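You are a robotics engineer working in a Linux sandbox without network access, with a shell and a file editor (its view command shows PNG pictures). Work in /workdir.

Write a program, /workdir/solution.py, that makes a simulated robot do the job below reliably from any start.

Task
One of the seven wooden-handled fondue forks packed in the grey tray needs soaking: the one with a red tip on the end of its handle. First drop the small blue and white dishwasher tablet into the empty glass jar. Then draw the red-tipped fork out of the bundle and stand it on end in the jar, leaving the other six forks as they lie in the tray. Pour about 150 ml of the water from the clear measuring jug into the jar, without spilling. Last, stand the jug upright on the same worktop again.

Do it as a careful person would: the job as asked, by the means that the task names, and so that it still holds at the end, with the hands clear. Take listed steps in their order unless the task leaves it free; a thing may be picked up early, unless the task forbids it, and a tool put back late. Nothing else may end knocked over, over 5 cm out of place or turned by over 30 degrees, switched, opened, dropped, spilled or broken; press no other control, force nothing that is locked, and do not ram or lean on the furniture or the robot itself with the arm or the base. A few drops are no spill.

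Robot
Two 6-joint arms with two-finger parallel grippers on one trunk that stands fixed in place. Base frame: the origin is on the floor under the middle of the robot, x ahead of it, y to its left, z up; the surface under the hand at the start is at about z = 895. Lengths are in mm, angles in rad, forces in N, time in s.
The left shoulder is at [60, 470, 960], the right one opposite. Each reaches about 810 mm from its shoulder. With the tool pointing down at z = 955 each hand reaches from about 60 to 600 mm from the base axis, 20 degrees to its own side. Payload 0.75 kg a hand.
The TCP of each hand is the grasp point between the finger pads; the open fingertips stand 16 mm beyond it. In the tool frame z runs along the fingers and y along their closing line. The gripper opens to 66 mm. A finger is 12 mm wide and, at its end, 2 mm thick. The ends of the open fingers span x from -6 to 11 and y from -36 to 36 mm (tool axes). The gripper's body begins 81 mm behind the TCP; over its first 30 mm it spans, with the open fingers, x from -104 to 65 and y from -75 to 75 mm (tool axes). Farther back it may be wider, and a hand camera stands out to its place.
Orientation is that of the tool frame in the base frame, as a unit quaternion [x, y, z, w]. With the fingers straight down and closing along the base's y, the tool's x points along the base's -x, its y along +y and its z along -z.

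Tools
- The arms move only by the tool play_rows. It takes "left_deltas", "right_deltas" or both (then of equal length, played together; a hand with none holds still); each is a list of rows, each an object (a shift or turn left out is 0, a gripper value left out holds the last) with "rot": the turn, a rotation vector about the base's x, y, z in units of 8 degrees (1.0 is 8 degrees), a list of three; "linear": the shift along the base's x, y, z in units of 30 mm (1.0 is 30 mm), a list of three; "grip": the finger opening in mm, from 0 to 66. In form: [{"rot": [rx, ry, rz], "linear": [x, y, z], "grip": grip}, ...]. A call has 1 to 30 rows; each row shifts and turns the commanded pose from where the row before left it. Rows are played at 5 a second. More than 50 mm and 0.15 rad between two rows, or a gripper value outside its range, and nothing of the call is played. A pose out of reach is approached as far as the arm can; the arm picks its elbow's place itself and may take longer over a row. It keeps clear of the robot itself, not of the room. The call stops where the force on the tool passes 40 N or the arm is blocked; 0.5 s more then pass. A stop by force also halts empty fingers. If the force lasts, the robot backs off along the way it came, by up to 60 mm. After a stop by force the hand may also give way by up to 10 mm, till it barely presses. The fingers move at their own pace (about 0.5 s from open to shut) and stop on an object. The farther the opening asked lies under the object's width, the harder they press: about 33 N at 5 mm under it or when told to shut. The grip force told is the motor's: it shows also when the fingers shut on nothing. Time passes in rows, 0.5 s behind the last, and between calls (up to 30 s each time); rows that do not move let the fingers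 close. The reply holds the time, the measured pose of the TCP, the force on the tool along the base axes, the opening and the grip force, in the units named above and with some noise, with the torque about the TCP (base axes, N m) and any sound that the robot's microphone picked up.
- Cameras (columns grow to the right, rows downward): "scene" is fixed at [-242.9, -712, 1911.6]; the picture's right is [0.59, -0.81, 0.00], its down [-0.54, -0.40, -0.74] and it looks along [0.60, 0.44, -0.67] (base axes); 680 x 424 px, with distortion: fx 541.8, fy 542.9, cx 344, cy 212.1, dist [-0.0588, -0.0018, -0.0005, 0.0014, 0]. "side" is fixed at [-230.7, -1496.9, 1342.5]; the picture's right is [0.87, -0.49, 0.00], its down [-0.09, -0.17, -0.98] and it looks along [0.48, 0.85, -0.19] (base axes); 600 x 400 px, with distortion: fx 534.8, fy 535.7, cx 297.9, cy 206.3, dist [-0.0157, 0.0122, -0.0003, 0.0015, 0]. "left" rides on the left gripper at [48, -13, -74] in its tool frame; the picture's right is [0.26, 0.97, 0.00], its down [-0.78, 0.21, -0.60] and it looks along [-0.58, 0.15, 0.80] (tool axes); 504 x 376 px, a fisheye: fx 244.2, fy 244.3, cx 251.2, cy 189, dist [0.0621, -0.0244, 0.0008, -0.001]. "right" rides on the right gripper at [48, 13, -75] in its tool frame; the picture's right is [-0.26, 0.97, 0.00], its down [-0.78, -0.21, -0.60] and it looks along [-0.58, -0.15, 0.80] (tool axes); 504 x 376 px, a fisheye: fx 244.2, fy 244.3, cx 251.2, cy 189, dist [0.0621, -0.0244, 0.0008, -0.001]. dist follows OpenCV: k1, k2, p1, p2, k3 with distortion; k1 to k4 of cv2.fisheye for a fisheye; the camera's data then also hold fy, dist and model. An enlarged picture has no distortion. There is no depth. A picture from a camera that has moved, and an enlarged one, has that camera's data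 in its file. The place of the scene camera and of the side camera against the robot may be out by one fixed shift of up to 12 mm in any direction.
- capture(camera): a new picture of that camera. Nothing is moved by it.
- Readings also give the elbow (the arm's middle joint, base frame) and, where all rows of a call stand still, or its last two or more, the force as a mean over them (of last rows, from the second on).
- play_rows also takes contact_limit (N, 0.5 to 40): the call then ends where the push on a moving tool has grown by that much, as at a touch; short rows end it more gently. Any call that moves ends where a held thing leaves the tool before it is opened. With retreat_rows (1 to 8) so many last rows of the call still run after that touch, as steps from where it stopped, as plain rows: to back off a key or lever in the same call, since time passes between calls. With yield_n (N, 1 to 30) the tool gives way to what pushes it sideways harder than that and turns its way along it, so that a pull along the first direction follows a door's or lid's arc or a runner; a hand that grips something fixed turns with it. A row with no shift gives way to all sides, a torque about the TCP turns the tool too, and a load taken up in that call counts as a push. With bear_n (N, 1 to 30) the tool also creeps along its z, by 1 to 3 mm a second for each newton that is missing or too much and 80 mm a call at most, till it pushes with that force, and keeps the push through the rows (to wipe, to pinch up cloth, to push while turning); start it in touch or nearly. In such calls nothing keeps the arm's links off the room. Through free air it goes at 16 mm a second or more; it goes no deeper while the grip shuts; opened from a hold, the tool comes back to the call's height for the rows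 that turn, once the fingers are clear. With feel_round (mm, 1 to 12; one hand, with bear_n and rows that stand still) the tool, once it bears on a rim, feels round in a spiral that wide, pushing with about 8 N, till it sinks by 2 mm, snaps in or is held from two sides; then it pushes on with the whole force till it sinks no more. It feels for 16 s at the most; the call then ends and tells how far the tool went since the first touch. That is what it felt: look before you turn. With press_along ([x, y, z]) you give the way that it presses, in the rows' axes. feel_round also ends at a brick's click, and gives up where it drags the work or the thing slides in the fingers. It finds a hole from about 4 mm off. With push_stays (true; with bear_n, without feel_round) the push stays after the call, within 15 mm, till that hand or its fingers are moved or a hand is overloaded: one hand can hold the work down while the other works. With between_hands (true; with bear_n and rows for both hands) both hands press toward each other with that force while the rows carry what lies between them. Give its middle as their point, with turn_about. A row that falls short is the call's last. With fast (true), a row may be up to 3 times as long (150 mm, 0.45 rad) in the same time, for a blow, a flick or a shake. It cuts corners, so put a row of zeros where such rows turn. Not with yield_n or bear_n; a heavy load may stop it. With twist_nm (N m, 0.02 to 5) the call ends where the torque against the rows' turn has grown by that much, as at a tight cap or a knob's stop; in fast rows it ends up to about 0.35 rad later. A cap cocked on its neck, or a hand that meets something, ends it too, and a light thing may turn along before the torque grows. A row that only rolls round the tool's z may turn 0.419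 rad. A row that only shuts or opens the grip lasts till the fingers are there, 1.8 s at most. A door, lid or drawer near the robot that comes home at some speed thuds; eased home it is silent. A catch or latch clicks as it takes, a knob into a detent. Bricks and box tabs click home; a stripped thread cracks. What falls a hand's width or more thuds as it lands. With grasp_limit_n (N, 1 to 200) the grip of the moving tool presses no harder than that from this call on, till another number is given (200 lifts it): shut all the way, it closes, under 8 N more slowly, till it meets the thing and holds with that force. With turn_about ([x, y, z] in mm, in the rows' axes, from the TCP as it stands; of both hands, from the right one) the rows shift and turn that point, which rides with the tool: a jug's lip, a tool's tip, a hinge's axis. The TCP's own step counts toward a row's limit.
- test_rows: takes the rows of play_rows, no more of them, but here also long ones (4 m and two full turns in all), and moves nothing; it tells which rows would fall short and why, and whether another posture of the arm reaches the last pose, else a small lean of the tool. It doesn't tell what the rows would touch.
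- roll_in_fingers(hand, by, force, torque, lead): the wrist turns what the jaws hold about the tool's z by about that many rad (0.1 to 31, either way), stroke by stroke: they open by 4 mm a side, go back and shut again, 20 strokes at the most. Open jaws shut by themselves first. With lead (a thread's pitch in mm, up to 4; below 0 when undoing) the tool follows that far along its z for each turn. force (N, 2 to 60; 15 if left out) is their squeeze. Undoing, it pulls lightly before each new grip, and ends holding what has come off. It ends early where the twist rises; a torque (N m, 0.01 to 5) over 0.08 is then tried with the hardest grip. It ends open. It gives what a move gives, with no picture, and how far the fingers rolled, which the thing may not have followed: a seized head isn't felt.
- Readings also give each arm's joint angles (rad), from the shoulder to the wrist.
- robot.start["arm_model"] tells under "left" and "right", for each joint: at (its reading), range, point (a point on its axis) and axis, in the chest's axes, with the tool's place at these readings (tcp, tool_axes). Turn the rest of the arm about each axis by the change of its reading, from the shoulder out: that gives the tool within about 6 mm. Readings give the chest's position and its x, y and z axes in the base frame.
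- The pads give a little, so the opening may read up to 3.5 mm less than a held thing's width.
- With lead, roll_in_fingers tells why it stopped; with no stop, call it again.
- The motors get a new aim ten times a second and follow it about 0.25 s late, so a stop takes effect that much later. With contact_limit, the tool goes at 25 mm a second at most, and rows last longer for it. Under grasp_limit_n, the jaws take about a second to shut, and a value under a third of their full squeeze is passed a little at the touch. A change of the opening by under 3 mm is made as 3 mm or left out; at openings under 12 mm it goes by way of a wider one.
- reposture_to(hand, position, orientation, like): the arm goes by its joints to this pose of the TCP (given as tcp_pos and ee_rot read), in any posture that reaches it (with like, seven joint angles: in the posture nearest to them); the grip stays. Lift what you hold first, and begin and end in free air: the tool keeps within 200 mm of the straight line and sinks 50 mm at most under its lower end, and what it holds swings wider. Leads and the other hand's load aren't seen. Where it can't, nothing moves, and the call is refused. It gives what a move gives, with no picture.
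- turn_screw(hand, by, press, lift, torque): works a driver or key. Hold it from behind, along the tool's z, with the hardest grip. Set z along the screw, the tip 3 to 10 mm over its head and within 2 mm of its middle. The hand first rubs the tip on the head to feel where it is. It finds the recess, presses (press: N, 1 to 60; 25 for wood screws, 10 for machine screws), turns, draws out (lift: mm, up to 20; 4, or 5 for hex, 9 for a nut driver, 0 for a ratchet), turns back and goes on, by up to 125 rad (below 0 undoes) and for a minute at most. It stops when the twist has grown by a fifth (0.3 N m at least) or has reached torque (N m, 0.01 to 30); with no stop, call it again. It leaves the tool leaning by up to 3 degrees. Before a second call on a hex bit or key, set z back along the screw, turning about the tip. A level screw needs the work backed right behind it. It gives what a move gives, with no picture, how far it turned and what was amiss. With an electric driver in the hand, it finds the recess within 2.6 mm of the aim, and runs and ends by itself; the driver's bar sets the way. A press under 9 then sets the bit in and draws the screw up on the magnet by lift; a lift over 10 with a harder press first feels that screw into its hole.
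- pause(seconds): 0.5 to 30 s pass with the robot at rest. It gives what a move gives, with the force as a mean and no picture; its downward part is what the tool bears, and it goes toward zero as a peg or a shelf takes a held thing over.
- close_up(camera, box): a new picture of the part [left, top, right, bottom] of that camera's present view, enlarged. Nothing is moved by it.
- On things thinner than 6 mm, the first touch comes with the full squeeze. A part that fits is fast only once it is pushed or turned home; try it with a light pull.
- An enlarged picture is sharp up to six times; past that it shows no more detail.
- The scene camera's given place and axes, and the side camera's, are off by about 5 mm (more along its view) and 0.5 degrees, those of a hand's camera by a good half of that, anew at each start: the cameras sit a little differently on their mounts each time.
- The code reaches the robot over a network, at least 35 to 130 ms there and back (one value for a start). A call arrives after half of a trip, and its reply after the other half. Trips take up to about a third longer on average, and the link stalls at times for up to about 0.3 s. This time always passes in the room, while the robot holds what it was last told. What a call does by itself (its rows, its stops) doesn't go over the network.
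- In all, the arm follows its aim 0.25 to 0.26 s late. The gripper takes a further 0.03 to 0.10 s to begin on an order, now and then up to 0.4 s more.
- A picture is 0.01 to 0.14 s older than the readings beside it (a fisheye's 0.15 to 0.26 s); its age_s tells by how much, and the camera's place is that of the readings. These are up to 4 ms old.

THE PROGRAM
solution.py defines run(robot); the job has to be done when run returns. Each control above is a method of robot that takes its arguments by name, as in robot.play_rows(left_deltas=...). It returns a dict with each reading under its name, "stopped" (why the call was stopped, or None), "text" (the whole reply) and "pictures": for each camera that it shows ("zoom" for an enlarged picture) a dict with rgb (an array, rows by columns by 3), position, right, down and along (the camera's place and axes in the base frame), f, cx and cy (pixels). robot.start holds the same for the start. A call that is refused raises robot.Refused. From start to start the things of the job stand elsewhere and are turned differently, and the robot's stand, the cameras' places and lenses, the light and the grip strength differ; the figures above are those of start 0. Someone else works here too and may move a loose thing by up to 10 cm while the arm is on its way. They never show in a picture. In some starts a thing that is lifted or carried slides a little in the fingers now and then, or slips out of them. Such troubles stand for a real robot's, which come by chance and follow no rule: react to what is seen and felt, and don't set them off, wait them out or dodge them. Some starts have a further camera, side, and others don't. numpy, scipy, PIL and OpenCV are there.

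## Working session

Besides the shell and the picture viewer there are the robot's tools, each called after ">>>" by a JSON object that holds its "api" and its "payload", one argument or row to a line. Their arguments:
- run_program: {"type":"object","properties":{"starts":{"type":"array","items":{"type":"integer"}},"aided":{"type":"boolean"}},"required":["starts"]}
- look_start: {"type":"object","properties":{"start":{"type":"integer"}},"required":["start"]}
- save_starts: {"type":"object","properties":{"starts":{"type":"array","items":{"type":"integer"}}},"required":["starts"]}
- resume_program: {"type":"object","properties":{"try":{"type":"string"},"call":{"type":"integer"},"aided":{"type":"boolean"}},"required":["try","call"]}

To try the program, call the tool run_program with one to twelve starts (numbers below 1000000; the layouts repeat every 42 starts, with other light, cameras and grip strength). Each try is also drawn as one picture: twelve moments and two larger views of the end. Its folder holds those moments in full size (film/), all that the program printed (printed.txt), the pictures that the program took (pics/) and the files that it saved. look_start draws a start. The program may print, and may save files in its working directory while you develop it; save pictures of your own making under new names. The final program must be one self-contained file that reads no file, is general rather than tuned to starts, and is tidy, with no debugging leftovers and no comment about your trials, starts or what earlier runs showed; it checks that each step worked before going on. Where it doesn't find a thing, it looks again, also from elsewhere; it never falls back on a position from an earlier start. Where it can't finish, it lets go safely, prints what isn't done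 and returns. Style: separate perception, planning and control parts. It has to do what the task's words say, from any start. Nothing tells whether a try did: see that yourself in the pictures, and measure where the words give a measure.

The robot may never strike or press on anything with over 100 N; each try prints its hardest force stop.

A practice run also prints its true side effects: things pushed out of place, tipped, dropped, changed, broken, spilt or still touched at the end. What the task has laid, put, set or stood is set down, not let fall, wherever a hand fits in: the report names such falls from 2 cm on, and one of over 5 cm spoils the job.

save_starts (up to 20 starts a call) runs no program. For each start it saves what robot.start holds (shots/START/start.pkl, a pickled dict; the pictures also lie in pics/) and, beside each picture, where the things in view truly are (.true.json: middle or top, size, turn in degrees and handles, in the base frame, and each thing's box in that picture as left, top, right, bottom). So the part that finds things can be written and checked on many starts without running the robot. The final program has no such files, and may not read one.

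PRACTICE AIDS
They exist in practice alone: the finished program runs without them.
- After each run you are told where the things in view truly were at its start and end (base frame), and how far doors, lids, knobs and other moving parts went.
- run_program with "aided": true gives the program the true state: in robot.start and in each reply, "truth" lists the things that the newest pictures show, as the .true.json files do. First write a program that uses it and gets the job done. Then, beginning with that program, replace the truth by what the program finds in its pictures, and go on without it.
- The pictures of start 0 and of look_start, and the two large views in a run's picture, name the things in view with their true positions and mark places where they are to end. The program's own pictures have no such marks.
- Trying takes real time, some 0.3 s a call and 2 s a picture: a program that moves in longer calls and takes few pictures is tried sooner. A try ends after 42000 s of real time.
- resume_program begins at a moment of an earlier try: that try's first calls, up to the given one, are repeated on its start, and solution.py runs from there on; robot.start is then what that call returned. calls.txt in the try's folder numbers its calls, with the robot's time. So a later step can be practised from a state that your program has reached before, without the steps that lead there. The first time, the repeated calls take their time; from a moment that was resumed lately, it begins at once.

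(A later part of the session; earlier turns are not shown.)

>>> {"api": "run_program", "payload": {
  "starts": [1153,1071,1072,1073,1074,1075]
}}

```text
start 1153: the program ran to its end; ended at 664 s after 383 calls; force stops 0; side effects: none; picture: runs/040_start1153/film.png
truly, at the start (base frame, mm): dishwasher tablet middle [290.0, 180.0, 902.0], turned 158.0 degrees; empty jar middle [390.0, 229.0, 957.0], turned -90.0 degrees; fondue fork middle [320.0, 22.0, 916.0], turned -90.0 degrees; empty jar top [390.0, 229.0, 901.0], turned -90.0 degrees; measuring jug middle [510.0, -17.0, 965.0], turned -162.0 degrees; right worktop top [430.0, -300.0, 895.0], turned -90.0 degrees; fondue fork middle [299.0, 22.0, 916.0], turned -90.0 degrees; fondue fork middle [341.0, 22.0, 916.0], turned -90.0 degrees; thermometer button middle [316.0, -632.0, 917.0], slid to -0.0 (shut 0.0, open 5.0); probe thermometer middle [352.0, -731.0, 904.0], turned -160.0 degrees; kettle switch middle [553.0, -488.0, 933.0], turned to 0.0 degrees (shut 0.0, open 14.0); kettle lid middle [651.0, -435.0, 1110.0], turned to -0.0 degrees (shut 0.0, open 82.0); tap spout middle [605.0, 640.0, 1033.0], turned to 0.0 degrees (shut -25.0, open 55.0); kettle middle [650.0, -463.0, 1009.0], turned -90.0 degrees; top utensil drawer middle [445.0, -555.0, 796.0], slid to 0.0 (shut 0.0, open 410.0); kettle base middle [650.0, -432.0, 906.0], turned -90.0 degrees
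truly, at the end (base frame, mm): dishwasher tablet middle [395.0, 238.0, 914.0], turned 121.0 degrees; empty jar middle [390.0, 229.0, 957.0], turned -90.0 degrees; fondue fork middle [369.0, 216.0, 1008.0], turned 32.0 degrees; empty jar top [390.0, 229.0, 901.0], turned -90.0 degrees; measuring jug middle [482.0, -2.0, 965.0], turned -81.0 degrees; right worktop top [430.0, -300.0, 895.0], turned -90.0 degrees; fondue fork middle [299.0, 22.0, 916.0], turned -90.0 degrees; fondue fork middle [341.0, 22.0, 916.0], turned -90.0 degrees; thermometer button middle [316.0, -632.0, 917.0], slid to -0.0 (shut 0.0, open 5.0); probe thermometer middle [352.0, -731.0, 904.0], turned -160.0 degrees; cooker front left knob middle [230.0, -920.0, 857.0], turned to 180.0 degrees (shut 180.0, open 0.0)
truly, parts that move: thermometer button slides from 0 (shut) to 5 (open) mm: -0 at the start, -0 to -0 on the way, -0 at the end; kettle switch turns from 0 (shut) to 14 (open) degrees: 0 at the start, 0 to 0 on the way, 0 at the end; kettle lid turns from 0 (shut) to 82 (open) degrees: -0 at the start, -0 to -0 on the way, -0 at the end; tap spout turns from -25 (shut) to 55 (open) degrees: 0 at the start, 0 to 0 on the way, 0 at the end; top utensil drawer slides from 0 (shut) to 410 (open) mm: 0 at the start, 0 to 0 on the way, 0 at the end; cooker front left knob turns from 180 (shut) to 0 (open) degrees: 180 at the start, 180 to 180 on the way, 180 at the end; kitchen tap lever turns from 0 (shut) to 32 (open) degrees: -0 at the start, -0 to -0 on the way, -0 at the end; top cutlery drawer slides from 0 (shut) to 410 (open) mm: 0 at the start, 0 to 0 on the way, 0 at the end
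Done: the tablet and the fork are in the jar, with about 153 ml of water.

start 1071: the program ran to its end; ended at 832 s after 456 calls; force stops 0; side effects: none; picture: runs/040_start1071/film.png
truly, at the start (base frame, mm): dishwasher tablet middle [252.0, -182.0, 902.0], turned -97.0 degrees; empty jar middle [340.0, -58.0, 957.0], turned -134.0 degrees; fondue fork middle [320.0, -361.0, 916.0], turned -90.0 degrees; empty jar top [340.0, -58.0, 901.0], turned -134.0 degrees; measuring jug middle [603.0, -239.0, 965.0], turned 172.0 degrees; right worktop top [430.0, -350.0, 895.0], turned -90.0 degrees; fondue fork middle [299.0, -361.0, 916.0], turned -90.0 degrees; fondue fork middle [341.0, -361.0, 916.0], turned -90.0 degrees; fondue fork middle [278.0, -361.0, 916.0], turned -90.0 degrees; fondue fork middle [257.0, -361.0, 916.0], turned -90.0 degrees; fondue fork middle [362.0, -361.0, 916.0], turned -90.0 degrees; fondue fork middle [383.0, -361.0, 916.0], turned -90.0 degrees; fork tray middle [320.0, -364.0, 910.0], turned 0.0 degrees; tap spout middle [605.0, 590.0, 1033.0], turned to 0.0 degrees (shut -25.0, open 55.0); kettle lid middle [650.0, -486.0, 1110.0], turned to -0.0 degrees (shut 0.0, open 82.0); kitchen tap lever middle [714.0, 551.0, 1085.0], turned to -0.0 degrees (shut 0.0, open 32.0)
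truly, at the end (base frame, mm): dishwasher tablet middle [338.0, -69.0, 908.0], turned 78.0 degrees; empty jar middle [340.0, -58.0, 957.0], turned -133.0 degrees; fondue fork middle [315.0, -53.0, 1008.0], turned -12.0 degrees; empty jar top [340.0, -58.0, 901.0], turned -133.0 degrees; measuring jug middle [574.0, -260.0, 965.0], turned 71.0 degrees; right worktop top [430.0, -350.0, 895.0], turned -90.0 degrees; fondue fork middle [298.0, -361.0, 916.0], turned -90.0 degrees; fondue fork middle [342.0, -361.0, 916.0], turned -90.0 degrees; thermometer button middle [316.0, -682.0, 917.0], slid to -0.0 (shut 0.0, open 5.0); probe thermometer middle [352.0, -781.0, 904.0], turned -160.0 degrees; cooker front left knob middle [230.0, -970.0, 857.0], turned to 180.0 degrees (shut 180.0, open 0.0)
truly, parts that move: tap spout turns from -25 (shut) to 55 (open) degrees: 0 at the start, 0 to 0 on the way, 0 at the end; kettle lid turns from 0 (shut) to 82 (open) degrees: -0 at the start, -0 to -0 on the way, -0 at the end; kitchen tap lever turns from 0 (shut) to 32 (open) degrees: -0 at the start, -0 to -0 on the way, -0 at the end; thermometer button slides from 0 (shut) to 5 (open) mm: -0 at the start, -0 to -0 on the way, -0 at the end; cooker front left knob turns from 180 (shut) to 0 (open) degrees: 180 at the start, 180 to 180 on the way, 180 at the end; kettle switch turns from 0 (shut) to 14 (open) degrees: 0 at the start, 0 to 0 on the way, 0 at the end; top cutlery drawer slides from 0 (shut) to 410 (open) mm: 0 at the start, 0 to 0 on the way, 0 at the end; compost bucket handle turns from 0 (shut) to 170 (open) degrees: -0 at the start, -0 to -0 on the way, -0 at the end
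Done: the tablet and the fork are in the jar, with about 143 ml of water.

start 1072: the program ran to its end; ended at 697 s after 389 calls; force stops 0; side effects: none; picture: runs/040_start1072/film.png
truly, at the start (base frame, mm): dishwasher tablet middle [361.0, 48.0, 902.0], turned -144.0 degrees; empty jar middle [464.0, 48.0, 957.0], turned -101.0 degrees; fondue fork middle [320.0, -141.0, 916.0], turned -90.0 degrees; empty jar top [464.0, 48.0, 901.0], turned -101.0 degrees; measuring jug middle [505.0, -97.0, 965.0], turned -21.0 degrees; right worktop top [430.0, -400.0, 895.0], turned -90.0 degrees; fondue fork middle [299.0, -141.0, 916.0], turned -90.0 degrees; fondue fork middle [341.0, -141.0, 916.0], turned -90.0 degrees; tap spout middle [605.0, 540.0, 1033.0], turned to 0.0 degrees (shut -25.0, open 55.0); thermometer button middle [316.0, -732.0, 917.0], slid to -0.0 (shut 0.0, open 5.0); kettle switch middle [553.0, -588.0, 933.0], turned to 0.0 degrees (shut 0.0, open 14.0); kettle lid middle [651.0, -535.0, 1110.0], turned to -0.0 degrees (shut 0.0, open 82.0); probe thermometer middle [352.0, -831.0, 904.0], turned -160.0 degrees; kettle middle [650.0, -563.0, 1009.0], turned -90.0 degrees; fork tray middle [320.0, -144.0, 910.0], turned 0.0 degrees; kitchen tap lever middle [714.0, 502.0, 1085.0], turned to -0.0 degrees (shut 0.0, open 32.0)
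truly, at the end (base frame, mm): dishwasher tablet middle [451.0, 40.0, 914.0], turned 53.0 degrees; empty jar middle [464.0, 48.0, 957.0], turned -101.0 degrees; fondue fork middle [469.0, 25.0, 1011.0], turned 98.0 degrees; empty jar top [464.0, 48.0, 901.0], turned -101.0 degrees; measuring jug middle [507.0, -97.0, 965.0], turned -22.0 degrees; right worktop top [430.0, -400.0, 895.0], turned -90.0 degrees; fondue fork middle [299.0, -141.0, 916.0], turned -90.0 degrees; fondue fork middle [341.0, -141.0, 916.0], turned -90.0 degrees; thermometer button middle [316.0, -732.0, 917.0], slid to -0.0 (shut 0.0, open 5.0); probe thermometer middle [352.0, -831.0, 904.0], turned -160.0 degrees
truly, parts that move: tap spout turns from -25 (shut) to 55 (open) degrees: 0 at the start, 0 to 0 on the way, 0 at the end; thermometer button slides from 0 (shut) to 5 (open) mm: -0 at the start, -0 to -0 on the way, -0 at the end; kettle switch turns from 0 (shut) to 14 (open) degrees: 0 at the start, 0 to 0 on the way, 0 at the end; kettle lid turns from 0 (shut) to 82 (open) degrees: -0 at the start, -0 to -0 on the way, -0 at the end; kitchen tap lever turns from 0 (shut) to 32 (open) degrees: -0 at the start, -0 to -0 on the way, -0 at the end; top cutlery drawer slides from 0 (shut) to 410 (open) mm: 0 at the start, 0 to 0 on the way, 0 at the end; soap pump slides from 0 (shut) to 12 (open) mm: -0 at the start, -0 to -0 on the way, -0 at the end; compost bucket handle turns from 0 (shut) to 170 (open) degrees: -0 at the start, -0 to -0 on the way, -0 at the end
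While pouring the water: the right arm finds no free way.
Done: the tablet and the fork are in the jar, with about 147 ml of water.

start 1073: the program ran to its end; ended at 637 s after 383 calls; force stops 0; side effects: none; picture: runs/040_start1073/film.png
truly, at the start (base frame, mm): dishwasher tablet middle [244.0, -69.0, 902.0], turned -170.0 degrees; empty jar middle [293.0, 44.0, 957.0], turned 137.0 degrees; fondue fork middle [320.0, -238.0, 916.0], turned -90.0 degrees; empty jar top [293.0, 44.0, 901.0], turned 137.0 degrees; measuring jug middle [602.0, -261.0, 965.0], turned -14.0 degrees; right worktop top [430.0, -300.0, 895.0], turned -90.0 degrees; fondue fork middle [299.0, -238.0, 916.0], turned -90.0 degrees; fondue fork middle [341.0, -238.0, 916.0], turned -90.0 degrees; fondue fork middle [257.0, -238.0, 916.0], turned -90.0 degrees; fondue fork middle [278.0, -238.0, 916.0], turned -90.0 degrees; fondue fork middle [362.0, -238.0, 916.0], turned -90.0 degrees; fork tray middle [320.0, -241.0, 910.0], turned 0.0 degrees; fondue fork middle [383.0, -238.0, 916.0], turned -90.0 degrees; tap spout middle [605.0, 640.0, 1033.0], turned to 0.0 degrees (shut -25.0, open 55.0); kitchen tap lever middle [714.0, 602.0, 1085.0], turned to -0.0 degrees (shut 0.0, open 32.0); kettle lid middle [651.0, -435.0, 1110.0], turned to -0.0 degrees (shut 0.0, open 82.0)
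truly, at the end (base frame, mm): dishwasher tablet middle [281.0, 36.0, 908.0], turned 120.0 degrees; empty jar middle [293.0, 44.0, 957.0], turned 137.0 degrees; fondue fork middle [316.0, 63.0, 1021.0], turned -143.0 degrees; empty jar top [293.0, 44.0, 901.0], turned 137.0 degrees; measuring jug middle [579.0, -232.0, 965.0], turned -14.0 degrees; right worktop top [430.0, -300.0, 895.0], turned -90.0 degrees; fondue fork middle [298.0, -239.0, 916.0], turned -90.0 degrees; fondue fork middle [343.0, -239.0, 916.0], turned -90.0 degrees; thermometer button middle [316.0, -632.0, 917.0], slid to -0.0 (shut 0.0, open 5.0); probe thermometer middle [352.0, -731.0, 904.0], turned -160.0 degrees; cooker front left knob middle [230.0, -920.0, 857.0], turned to 180.0 degrees (shut 180.0, open 0.0)
truly, parts that move: tap spout turns from -25 (shut) to 55 (open) degrees: 0 at the start, 0 to 0 on the way, 0 at the end; kitchen tap lever turns from 0 (shut) to 32 (open) degrees: -0 at the start, -0 to -0 on the way, -0 at the end; kettle lid turns from 0 (shut) to 82 (open) degrees: -0 at the start, -0 to -0 on the way, -0 at the end; thermometer button slides from 0 (shut) to 5 (open) mm: -0 at the start, -0 to -0 on the way, -0 at the end; cooker front left knob turns from 180 (shut) to 0 (open) degrees: 180 at the start, 180 to 180 on the way, 180 at the end; kettle switch turns from 0 (shut) to 14 (open) degrees: 0 at the start, 0 to 0 on the way, 0 at the end; top cutlery drawer slides from 0 (shut) to 410 (open) mm: 0 at the start, 0 to 0 on the way, 0 at the end; compost bucket handle turns from 0 (shut) to 170 (open) degrees: -0 at the start, -0 to -0 on the way, -0 at the end
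Done: the tablet and the fork are in the jar, with about 146 ml of water.

start 1074: the program ran to its end; ended at 553 s after 316 calls; force stops 0; side effects: none; picture: runs/040_start1074/film.png
truly, at the start (base frame, mm): dishwasher tablet middle [349.0, 249.0, 902.0], turned -55.0 degrees; empty jar middle [440.0, 282.0, 957.0], turned -90.0 degrees; fondue fork middle [370.0, 75.0, 916.0], turned -90.0 degrees; empty jar top [440.0, 282.0, 901.0], turned -90.0 degrees; measuring jug middle [529.0, 37.0, 965.0], turned -79.0 degrees; right worktop top [480.0, -250.0, 895.0], turned -90.0 degrees; fondue fork middle [349.0, 75.0, 916.0], turned -90.0 degrees; fondue fork middle [391.0, 75.0, 916.0], turned -90.0 degrees; thermometer button middle [366.0, -582.0, 917.0], slid to -0.0 (shut 0.0, open 5.0); probe thermometer middle [402.0, -681.0, 904.0], turned -160.0 degrees; kettle switch middle [603.0, -438.0, 933.0], turned to 0.0 degrees (shut 0.0, open 14.0); kettle lid middle [701.0, -385.0, 1110.0], turned to -0.0 degrees (shut 0.0, open 82.0); top utensil drawer middle [495.0, -505.0, 796.0], slid to 0.0 (shut 0.0, open 410.0); fondue fork middle [307.0, 75.0, 916.0], turned -90.0 degrees; fondue fork middle [328.0, 75.0, 916.0], turned -90.0 degrees; fondue fork middle [412.0, 75.0, 916.0], turned -90.0 degrees
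truly, at the end (base frame, mm): dishwasher tablet middle [432.0, 293.0, 908.0], turned 37.0 degrees; empty jar middle [440.0, 282.0, 957.0], turned -90.0 degrees; fondue fork middle [419.0, 269.0, 1008.0], turned 32.0 degrees; empty jar top [440.0, 282.0, 901.0], turned -90.0 degrees; measuring jug middle [527.0, 32.0, 965.0], turned -79.0 degrees; right worktop top [480.0, -250.0, 895.0], turned -90.0 degrees; fondue fork middle [348.0, 74.0, 916.0], turned -90.0 degrees; fondue fork middle [391.0, 75.0, 916.0], turned -90.0 degrees; thermometer button middle [366.0, -582.0, 917.0], slid to -0.0 (shut 0.0, open 5.0); probe thermometer middle [402.0, -681.0, 904.0], turned -160.0 degrees; cooker front left knob middle [280.0, -870.0, 857.0], turned to 180.0 degrees (shut 180.0, open 0.0); cooker back left knob middle [280.0, -974.0, 857.0], turned to 180.0 degrees (shut 180.0, open 0.0)
truly, parts that move: thermometer button slides from 0 (shut) to 5 (open) mm: -0 at the start, -0 to -0 on the way, -0 at the end; kettle switch turns from 0 (shut) to 14 (open) degrees: 0 at the start, 0 to 0 on the way, 0 at the end; kettle lid turns from 0 (shut) to 82 (open) degrees: -0 at the start, -0 to -0 on the way, -0 at the end; top utensil drawer slides from 0 (shut) to 410 (open) mm: 0 at the start, 0 to 0 on the way, 0 at the end; cooker front left knob turns from 180 (shut) to 0 (open) degrees: 180 at the start, 180 to 180 on the way, 180 at the end; cooker back left knob turns from 180 (shut) to 0 (open) degrees: 180 at the start, 180 to 180 on the way, 180 at the end; tap spout turns from -25 (shut) to 55 (open) degrees: 0 at the start, 0 to 0 on the way, 0 at the end; top cutlery drawer slides from 0 (shut) to 410 (open) mm: 0 at the start, 0 to 0 on the way, 0 at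 the end
Done: the tablet and the fork are in the jar, with about 142 ml of water.

start 1075: the program ran to its end; ended at 688 s after 343 calls; force stops 0; side effects: none; picture: runs/040_start1075/film.png
truly, at the start (base frame, mm): dishwasher tablet middle [286.0, -132.0, 902.0], turned -67.0 degrees; empty jar middle [518.0, -173.0, 957.0], turned -117.0 degrees; fondue fork middle [320.0, -346.0, 916.0], turned -90.0 degrees; empty jar top [518.0, -173.0, 901.0], turned -117.0 degrees; measuring jug middle [468.0, -376.0, 965.0], turned 95.0 degrees; right worktop top [430.0, -350.0, 895.0], turned -90.0 degrees; fondue fork middle [299.0, -346.0, 916.0], turned -90.0 degrees; fondue fork middle [341.0, -346.0, 916.0], turned -90.0 degrees; fondue fork middle [278.0, -346.0, 916.0], turned -90.0 degrees; fondue fork middle [257.0, -346.0, 916.0], turned -90.0 degrees; fondue fork middle [362.0, -346.0, 916.0], turned -90.0 degrees; fondue fork middle [383.0, -346.0, 916.0], turned -90.0 degrees; fork tray middle [320.0, -349.0, 910.0], turned 0.0 degrees; tap spout middle [605.0, 590.0, 1033.0], turned to 0.0 degrees (shut -25.0, open 55.0); kitchen tap lever middle [714.0, 551.0, 1085.0], turned to -0.0 degrees (shut 0.0, open 32.0); kettle lid middle [650.0, -486.0, 1110.0], turned to -0.0 degrees (shut 0.0, open 82.0)
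truly, at the end (base frame, mm): dishwasher tablet middle [533.0, -175.0, 908.0], turned -57.0 degrees; empty jar middle [518.0, -173.0, 957.0], turned -116.0 degrees; fondue fork middle [320.0, -346.0, 916.0], turned -90.0 degrees; empty jar top [518.0, -173.0, 901.0], turned -116.0 degrees; measuring jug middle [468.0, -376.0, 965.0], turned 95.0 degrees; right worktop top [430.0, -350.0, 895.0], turned -90.0 degrees; fondue fork middle [299.0, -346.0, 916.0], turned -90.0 degrees; fondue fork middle [341.0, -346.0, 916.0], turned -90.0 degrees; thermometer button middle [316.0, -682.0, 917.0], slid to -0.0 (shut 0.0, open 5.0); probe thermometer middle [352.0, -781.0, 904.0], turned -160.0 degrees; cooker front left knob middle [230.0, -970.0, 857.0], turned to 180.0 degrees (shut 180.0, open 0.0)
truly, parts that move: tap spout turns from -25 (shut) to 55 (open) degrees: 0 at the start, 0 to 0 on the way, 0 at the end; kitchen tap lever turns from 0 (shut) to 32 (open) degrees: -0 at the start, -0 to -0 on the way, -0 at the end; kettle lid turns from 0 (shut) to 82 (open) degrees: -0 at the start, -0 to -0 on the way, -0 at the end; thermometer button slides from 0 (shut) to 5 (open) mm: -0 at the start, -0 to -0 on the way, -0 at the end; cooker front left knob turns from 180 (shut) to 0 (open) degrees: 180 at the start, 180 to 180 on the way, 180 at the end; kettle switch turns from 0 (shut) to 14 (open) degrees: 0 at the start, 0 to 0 on the way, 0 at the end; top cutlery drawer slides from 0 (shut) to 410 (open) mm: 0 at the start, 0 to 0 on the way, 0 at the end; soap pump slides from 0 (shut) to 12 (open) mm: -0 at the start, -0 to -0 on the way, -0 at the end
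While dropping the tablet into the jar: the tablet has been moved.
While dropping the tablet into the jar: the tablet is out of reach.
While dropping the tablet into the jar: the tablet is out of reach.
While dropping the tablet into the jar: the tablet is out of reach.
While dropping the tablet into the jar: the tablet is out of reach.
While dropping the tablet into the jar: the tablet is out of reach.
While dropping the tablet into the jar: the tablet is out of reach.
Given up: dropping the tablet into the jar did not succeed. Not done: dropping the tablet into the jar; standing the fork in the jar; pouring the water.
```

```bash
cd /workdir; mkdir -p out/parts_040 && cp parts/* out/parts_040/; grep -H -E "in the jar|read tilt" runs/040*/log.txt | grep -v Done | cut -c1-150; echo; cat runs/040_start1075/log.txt | cut -c1-220; echo; cat runs/040_start1072/log.txt | cut -c1-200 | tail -30
```

```text
runs/040_start1071/log.txt:   read tilt 82.2 of 82.3 lip [ 0.5 -7.8 16.7]
runs/040_start1071/log.txt:   in the jar 170
runs/040_start1072/log.txt:   read tilt 81.8 of 82.0 lip [-7.7  6.1 20.4]
runs/040_start1072/log.txt:   in the jar 152
runs/040_start1073/log.txt:   read tilt 79.8 of 79.7 lip [-9.  -4.9 18.5]
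runs/040_start1073/log.txt:   in the jar 148
runs/040_start1074/log.txt:   read tilt 77.9 of 78.6 lip [ 4.1  7.2 24.4]
runs/040_start1074/log.txt:   in the jar 148
runs/040_start1075/log.txt:Given up: dropping the tablet into the jar did not succeed. Not done: dropping the tablet into the jar; standing the fork i
runs/040_start1153/log.txt:   read tilt 78.7 of 78.8 lip [-2.6  9.1 19.3]
runs/040_start1153/log.txt:   in the jar 162

      tablet likeness [0.89, 0.08, 0.36, 0.32] [ 284. -134.   11.]
      tablet likeness [0.21, -0.02, 0.22, 0.18] [ 339. -230.   34.]
      wood [63. 60. 56.]
      tablet shares [0.0, 0.0, 0.0, 0.0, 0.0, 0.0, 0.88, 0.0, 0.0]
      standing votes 0.0 12
      levels [54.0, 54.2, 49.2, 52.0]
   found [[284.0, -134.0], [318.0, -225.0], [518.0, -179.0], [464.0, -358.0]] 94 in jar False False water 247
== drop_tablet [25]
      tablet again [0.91] [-0.7 -0.5  0.   0.   0.  -8.6]
      tablet again [0.] [ -16.7  -16.3    0.    -0.    -0.  -104.5]
While dropping the tablet into the jar: the tablet has been moved.
   at [37]
      tablet likeness [0.89, 0.06, 0.6, 0.5] [ 362. -163.   11.]
      tablet likeness [0.29, 0.64, 0.42, 0.34] [573. 174.  55.]
      tablet likeness [0.19, -0.0, 0.18, 0.2] [ 339. -230.   34.]
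      wood [64. 56. 46.]
      tablet shares [0.0, 0.0, 0.0, 0.0, 0.0, 0.0, 0.04, 0.0, 0.0, 1.0]
      standing votes 0.0 13
      levels [54.0, 54.0, 54.7, 52.7]
   found [[360.0, -165.0], [318.0, -225.0], [518.0, -179.0], [464.0, -358.0]] 94 in jar False False water 252
== drop_tablet [73]
      tablet again [0.93] [0.8 0.9 0.  0.  0.  2.4]
      tablet again [0.94] [0.1 0.  0.  0.  0.  0.1]
      opening [25.3, 25.3, 25.3]
      refind 1.18 [0.1, -1.4]
      refind 1.21 [-0.2, 0.6]
      tablet likeness [0.33, 0.61, 0.42, 0.36] [580. 171.  55.]
      tablet likeness [0.22, 0.0, 0.16, 0.2] [ 339. -230.   34.]
      tablet likeness [0.06, 0.6, 0.37, 0.31] [679. 104.  11.]
      wood [53. 51. 48.]
      tablet shares [1.0, 1.0, 1.0, 1.0, 1.0, 1.0, 0.12, 1.0, 1.0, 1.0]
      standing votes 0.0 13
      levels [54.0, 54.1, 49.3, 54.7, 52.3]
   found [[579.0, 167.0], [318.0, -225.0], [518.0, -179.0], [464.0, -358.0]] 94 in jar True False water 252
== drop_tablet [144]
While dropping the tablet into the jar: the tablet is out of reach.
   at [144]
      tablet likeness [0.39, 0.61, 0.46, 0.36] [586. 174.  55.]
      tablet likeness [0.21, -0.0, 0.2, 0.21] [ 339. -230.   34.]
      wood [51. 49. 46.]
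      tablet shares [1.0, 1.0, 1.0, 1.0, 1.0, 1.0, 0.0, 1.0, 1.0]
      standing votes 0.0 12
      levels [53.9, 54.1, 51.1, 52.7]
   found [[577.0, 163.0], [318.0, -224.0], [518.0, -179.0], [464.0, -358.0]] 94 in jar True False water 252
== drop_tablet [177]
While dropping the tablet into the jar: the tablet is out of reach.
   at [177]
      tablet likeness [0.3, 0.69, 0.44, 0.35] [575. 176.  55.]
      tablet likeness [0.22, -0.01, 0.16, 0.19] [ 339. -230.   34.]
      wood [52. 50. 47.]
      tablet shares [1.0, 1.0, 1.0, 1.0, 1.0, 1.0, 0.04, 1.0, 1.0]
      standing votes 0.0 12
      levels [54.0, 54.1, 55.0, 52.2]
   found [[580.0, 166.0], [318.0, -225.0], [518.0, -179.0], [464.0, -358.0]] 94 in jar True False water 252
== drop_tablet [210]
While dropping the tablet into the jar: the tablet is out of reach.
   at [210]
      tablet likeness [0.33, 0.68, 0.48, 0.35] [582. 174.  55.]
      tablet likeness [0.22, -0.01, 0.2, 0.21] [ 339. -230.   34.]
      tablet likeness [0.09, 0.02, 0.08, 0.07] [ 698. -524.   55.]
      tablet likeness [0.07, 0.76, 0.39, 0.31] [625. 139.  55.]
      wood [53. 52. 48.]
      tablet shares [1.0, 1.0, 1.0, 1.0, 1.0, 1.0, 0.0, 1.0, 1.0]
      standing votes 0.0 12
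      levels [53.8, 54.0, 54.7, 52.4]
   found [[637.0, 128.0], [318.0, -225.0], [518.0, -179.0], [464.0, -358.0]] 94 in jar True False water 252
== drop_tablet [243]
While dropping the tablet into the jar: the tablet is out of reach.
   at [243]
      tablet likeness [0.34, 0.66, 0.45, 0.36] [581. 175.  55.]
      tablet likeness [0.22, -0.01, 0.19, 0.19] [ 339. -230.   34.]
      tablet likeness [0.1, 0.75, 0.38, 0.31] [623. 141.  55.]
      wood [53. 52. 49.]
      tablet shares [1.0, 1.0, 1.0, 1.0, 1.0, 1.0, 0.0, 1.0, 1.0]
      standing votes 0.0 12
      levels [54.1, 54.0, 54.6, 52.6]
   found [[634.0, 130.0], [318.0, -225.0], [518.0, -179.0], [464.0, -358.0]] 94 in jar True False water 252
== drop_tablet [276]
While dropping the tablet into the jar: the tablet is out of reach.
   at [276]
      tablet likeness [0.37, 0.62, 0.47, 0.39] [586. 175.  55.]
      tablet likeness [0.22, -0.01, 0.19, 0.19] [ 339. -230.   34.]
      wood [52. 50. 47.]
      tablet shares [1.0, 1.0, 1.0, 1.0, 1.0, 1.0, 0.0, 1.0, 1.0]
      standing votes 0.0 12
      levels [53.9, 54.2, 52.3, 52.2]
   found [[587.0, 186.0], [318.0, -225.0], [518.0, -179.0], [464.0, -358.0]] 94 in jar True False water 252
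== drop_tablet [309]
While dropping the tablet into the jar: the tablet is out of reach.
   at [309]
      tablet likeness [0.31, 0.66, 0.41, 0.37] [582. 177.  55.]
      tablet likeness [0.22, -0.0, 0.17, 0.19] [ 339. -230.   34.]
      wood [53. 52. 48.]
      tablet shares [1.0, 1.0, 1.0, 1.0, 1.0, 1.0, 0.0, 1.0, 1.0]
      standing votes 0.0 12
      levels [54.0, 54.0, 54.7, 52.9]
   found [[588.0, 184.0], [318.0, -225.0], [518.0, -179.0], [464.0, -358.0]] 94 in jar True False water 252
Given up: dropping the tablet into the jar did not succeed. Not done: dropping the tablet into the jar; standing the fork in the jar; pouring the water.

   put down [ 528. -109.] 0.5
      wood [54. 56. 55.]
      tablet shares [0.71, 0.71, 0.67, 0.67, 1.0, 1.0, 1.0, 0.83, 0.71, 0.75, 0.58]
      standing votes 5.95 12
      levels [45.2, 45.2, 44.9, 42.8, 44.0, 44.9, 43.7]
   found [None, [635.0, -251.0], [465.0, 46.0], [532.0, -111.0]] -22 in jar True True water 202
== fill_jar [265]
   pour right [-87.   8.  78.] 330
      refind 1.18 [2.1, -0.1]
      refind 1.13 [2.1, -1.9]
      opening [7.8, 7.7, 7.7]
      held 1.12 1 [ 3  1  0  0 -1  0] tilt 4.5
      refind 1.12 [-0.4, -1.3]
      held 1.34 1 [-6 -4 -4 -4  2  1] tilt 4.4
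      held 1.25 1 [ 0 -2  0  0  0  0] tilt 29.7
      held 1.25 1 [0 0 1 0 0 0] tilt 51.1
      refind 1.13 [-0.0, -0.8]
      held 1.15 1 [ 1  0 -1 -1 -1  3] tilt 58.5
   water 202 ready 59.7 [329]
   read tilt 81.8 of 82.0 lip [-7.7  6.1 20.4]
      bands [[0.029, 32.75]]
   in the jar 152
      held 1.33 1 [ 1  0  0  1  0 -3] tilt 0.4
   put down [ 528. -109.] 0.0
      wood [54. 55. 54.]
      tablet shares [0.42, 0.42, 0.38, 0.38, 1.0, 0.71, 1.0, 0.38, 0.17, 0.21, 0.04]
      standing votes 5.95 12
      levels [15.2, 15.3, 12.1, 15.4]
   found [None, [634.0, -252.0], [465.0, 45.0], [530.0, -108.0]] -22 in jar False True water 55
Done: the tablet and the fork are in the jar, with about 147 ml of water.
```

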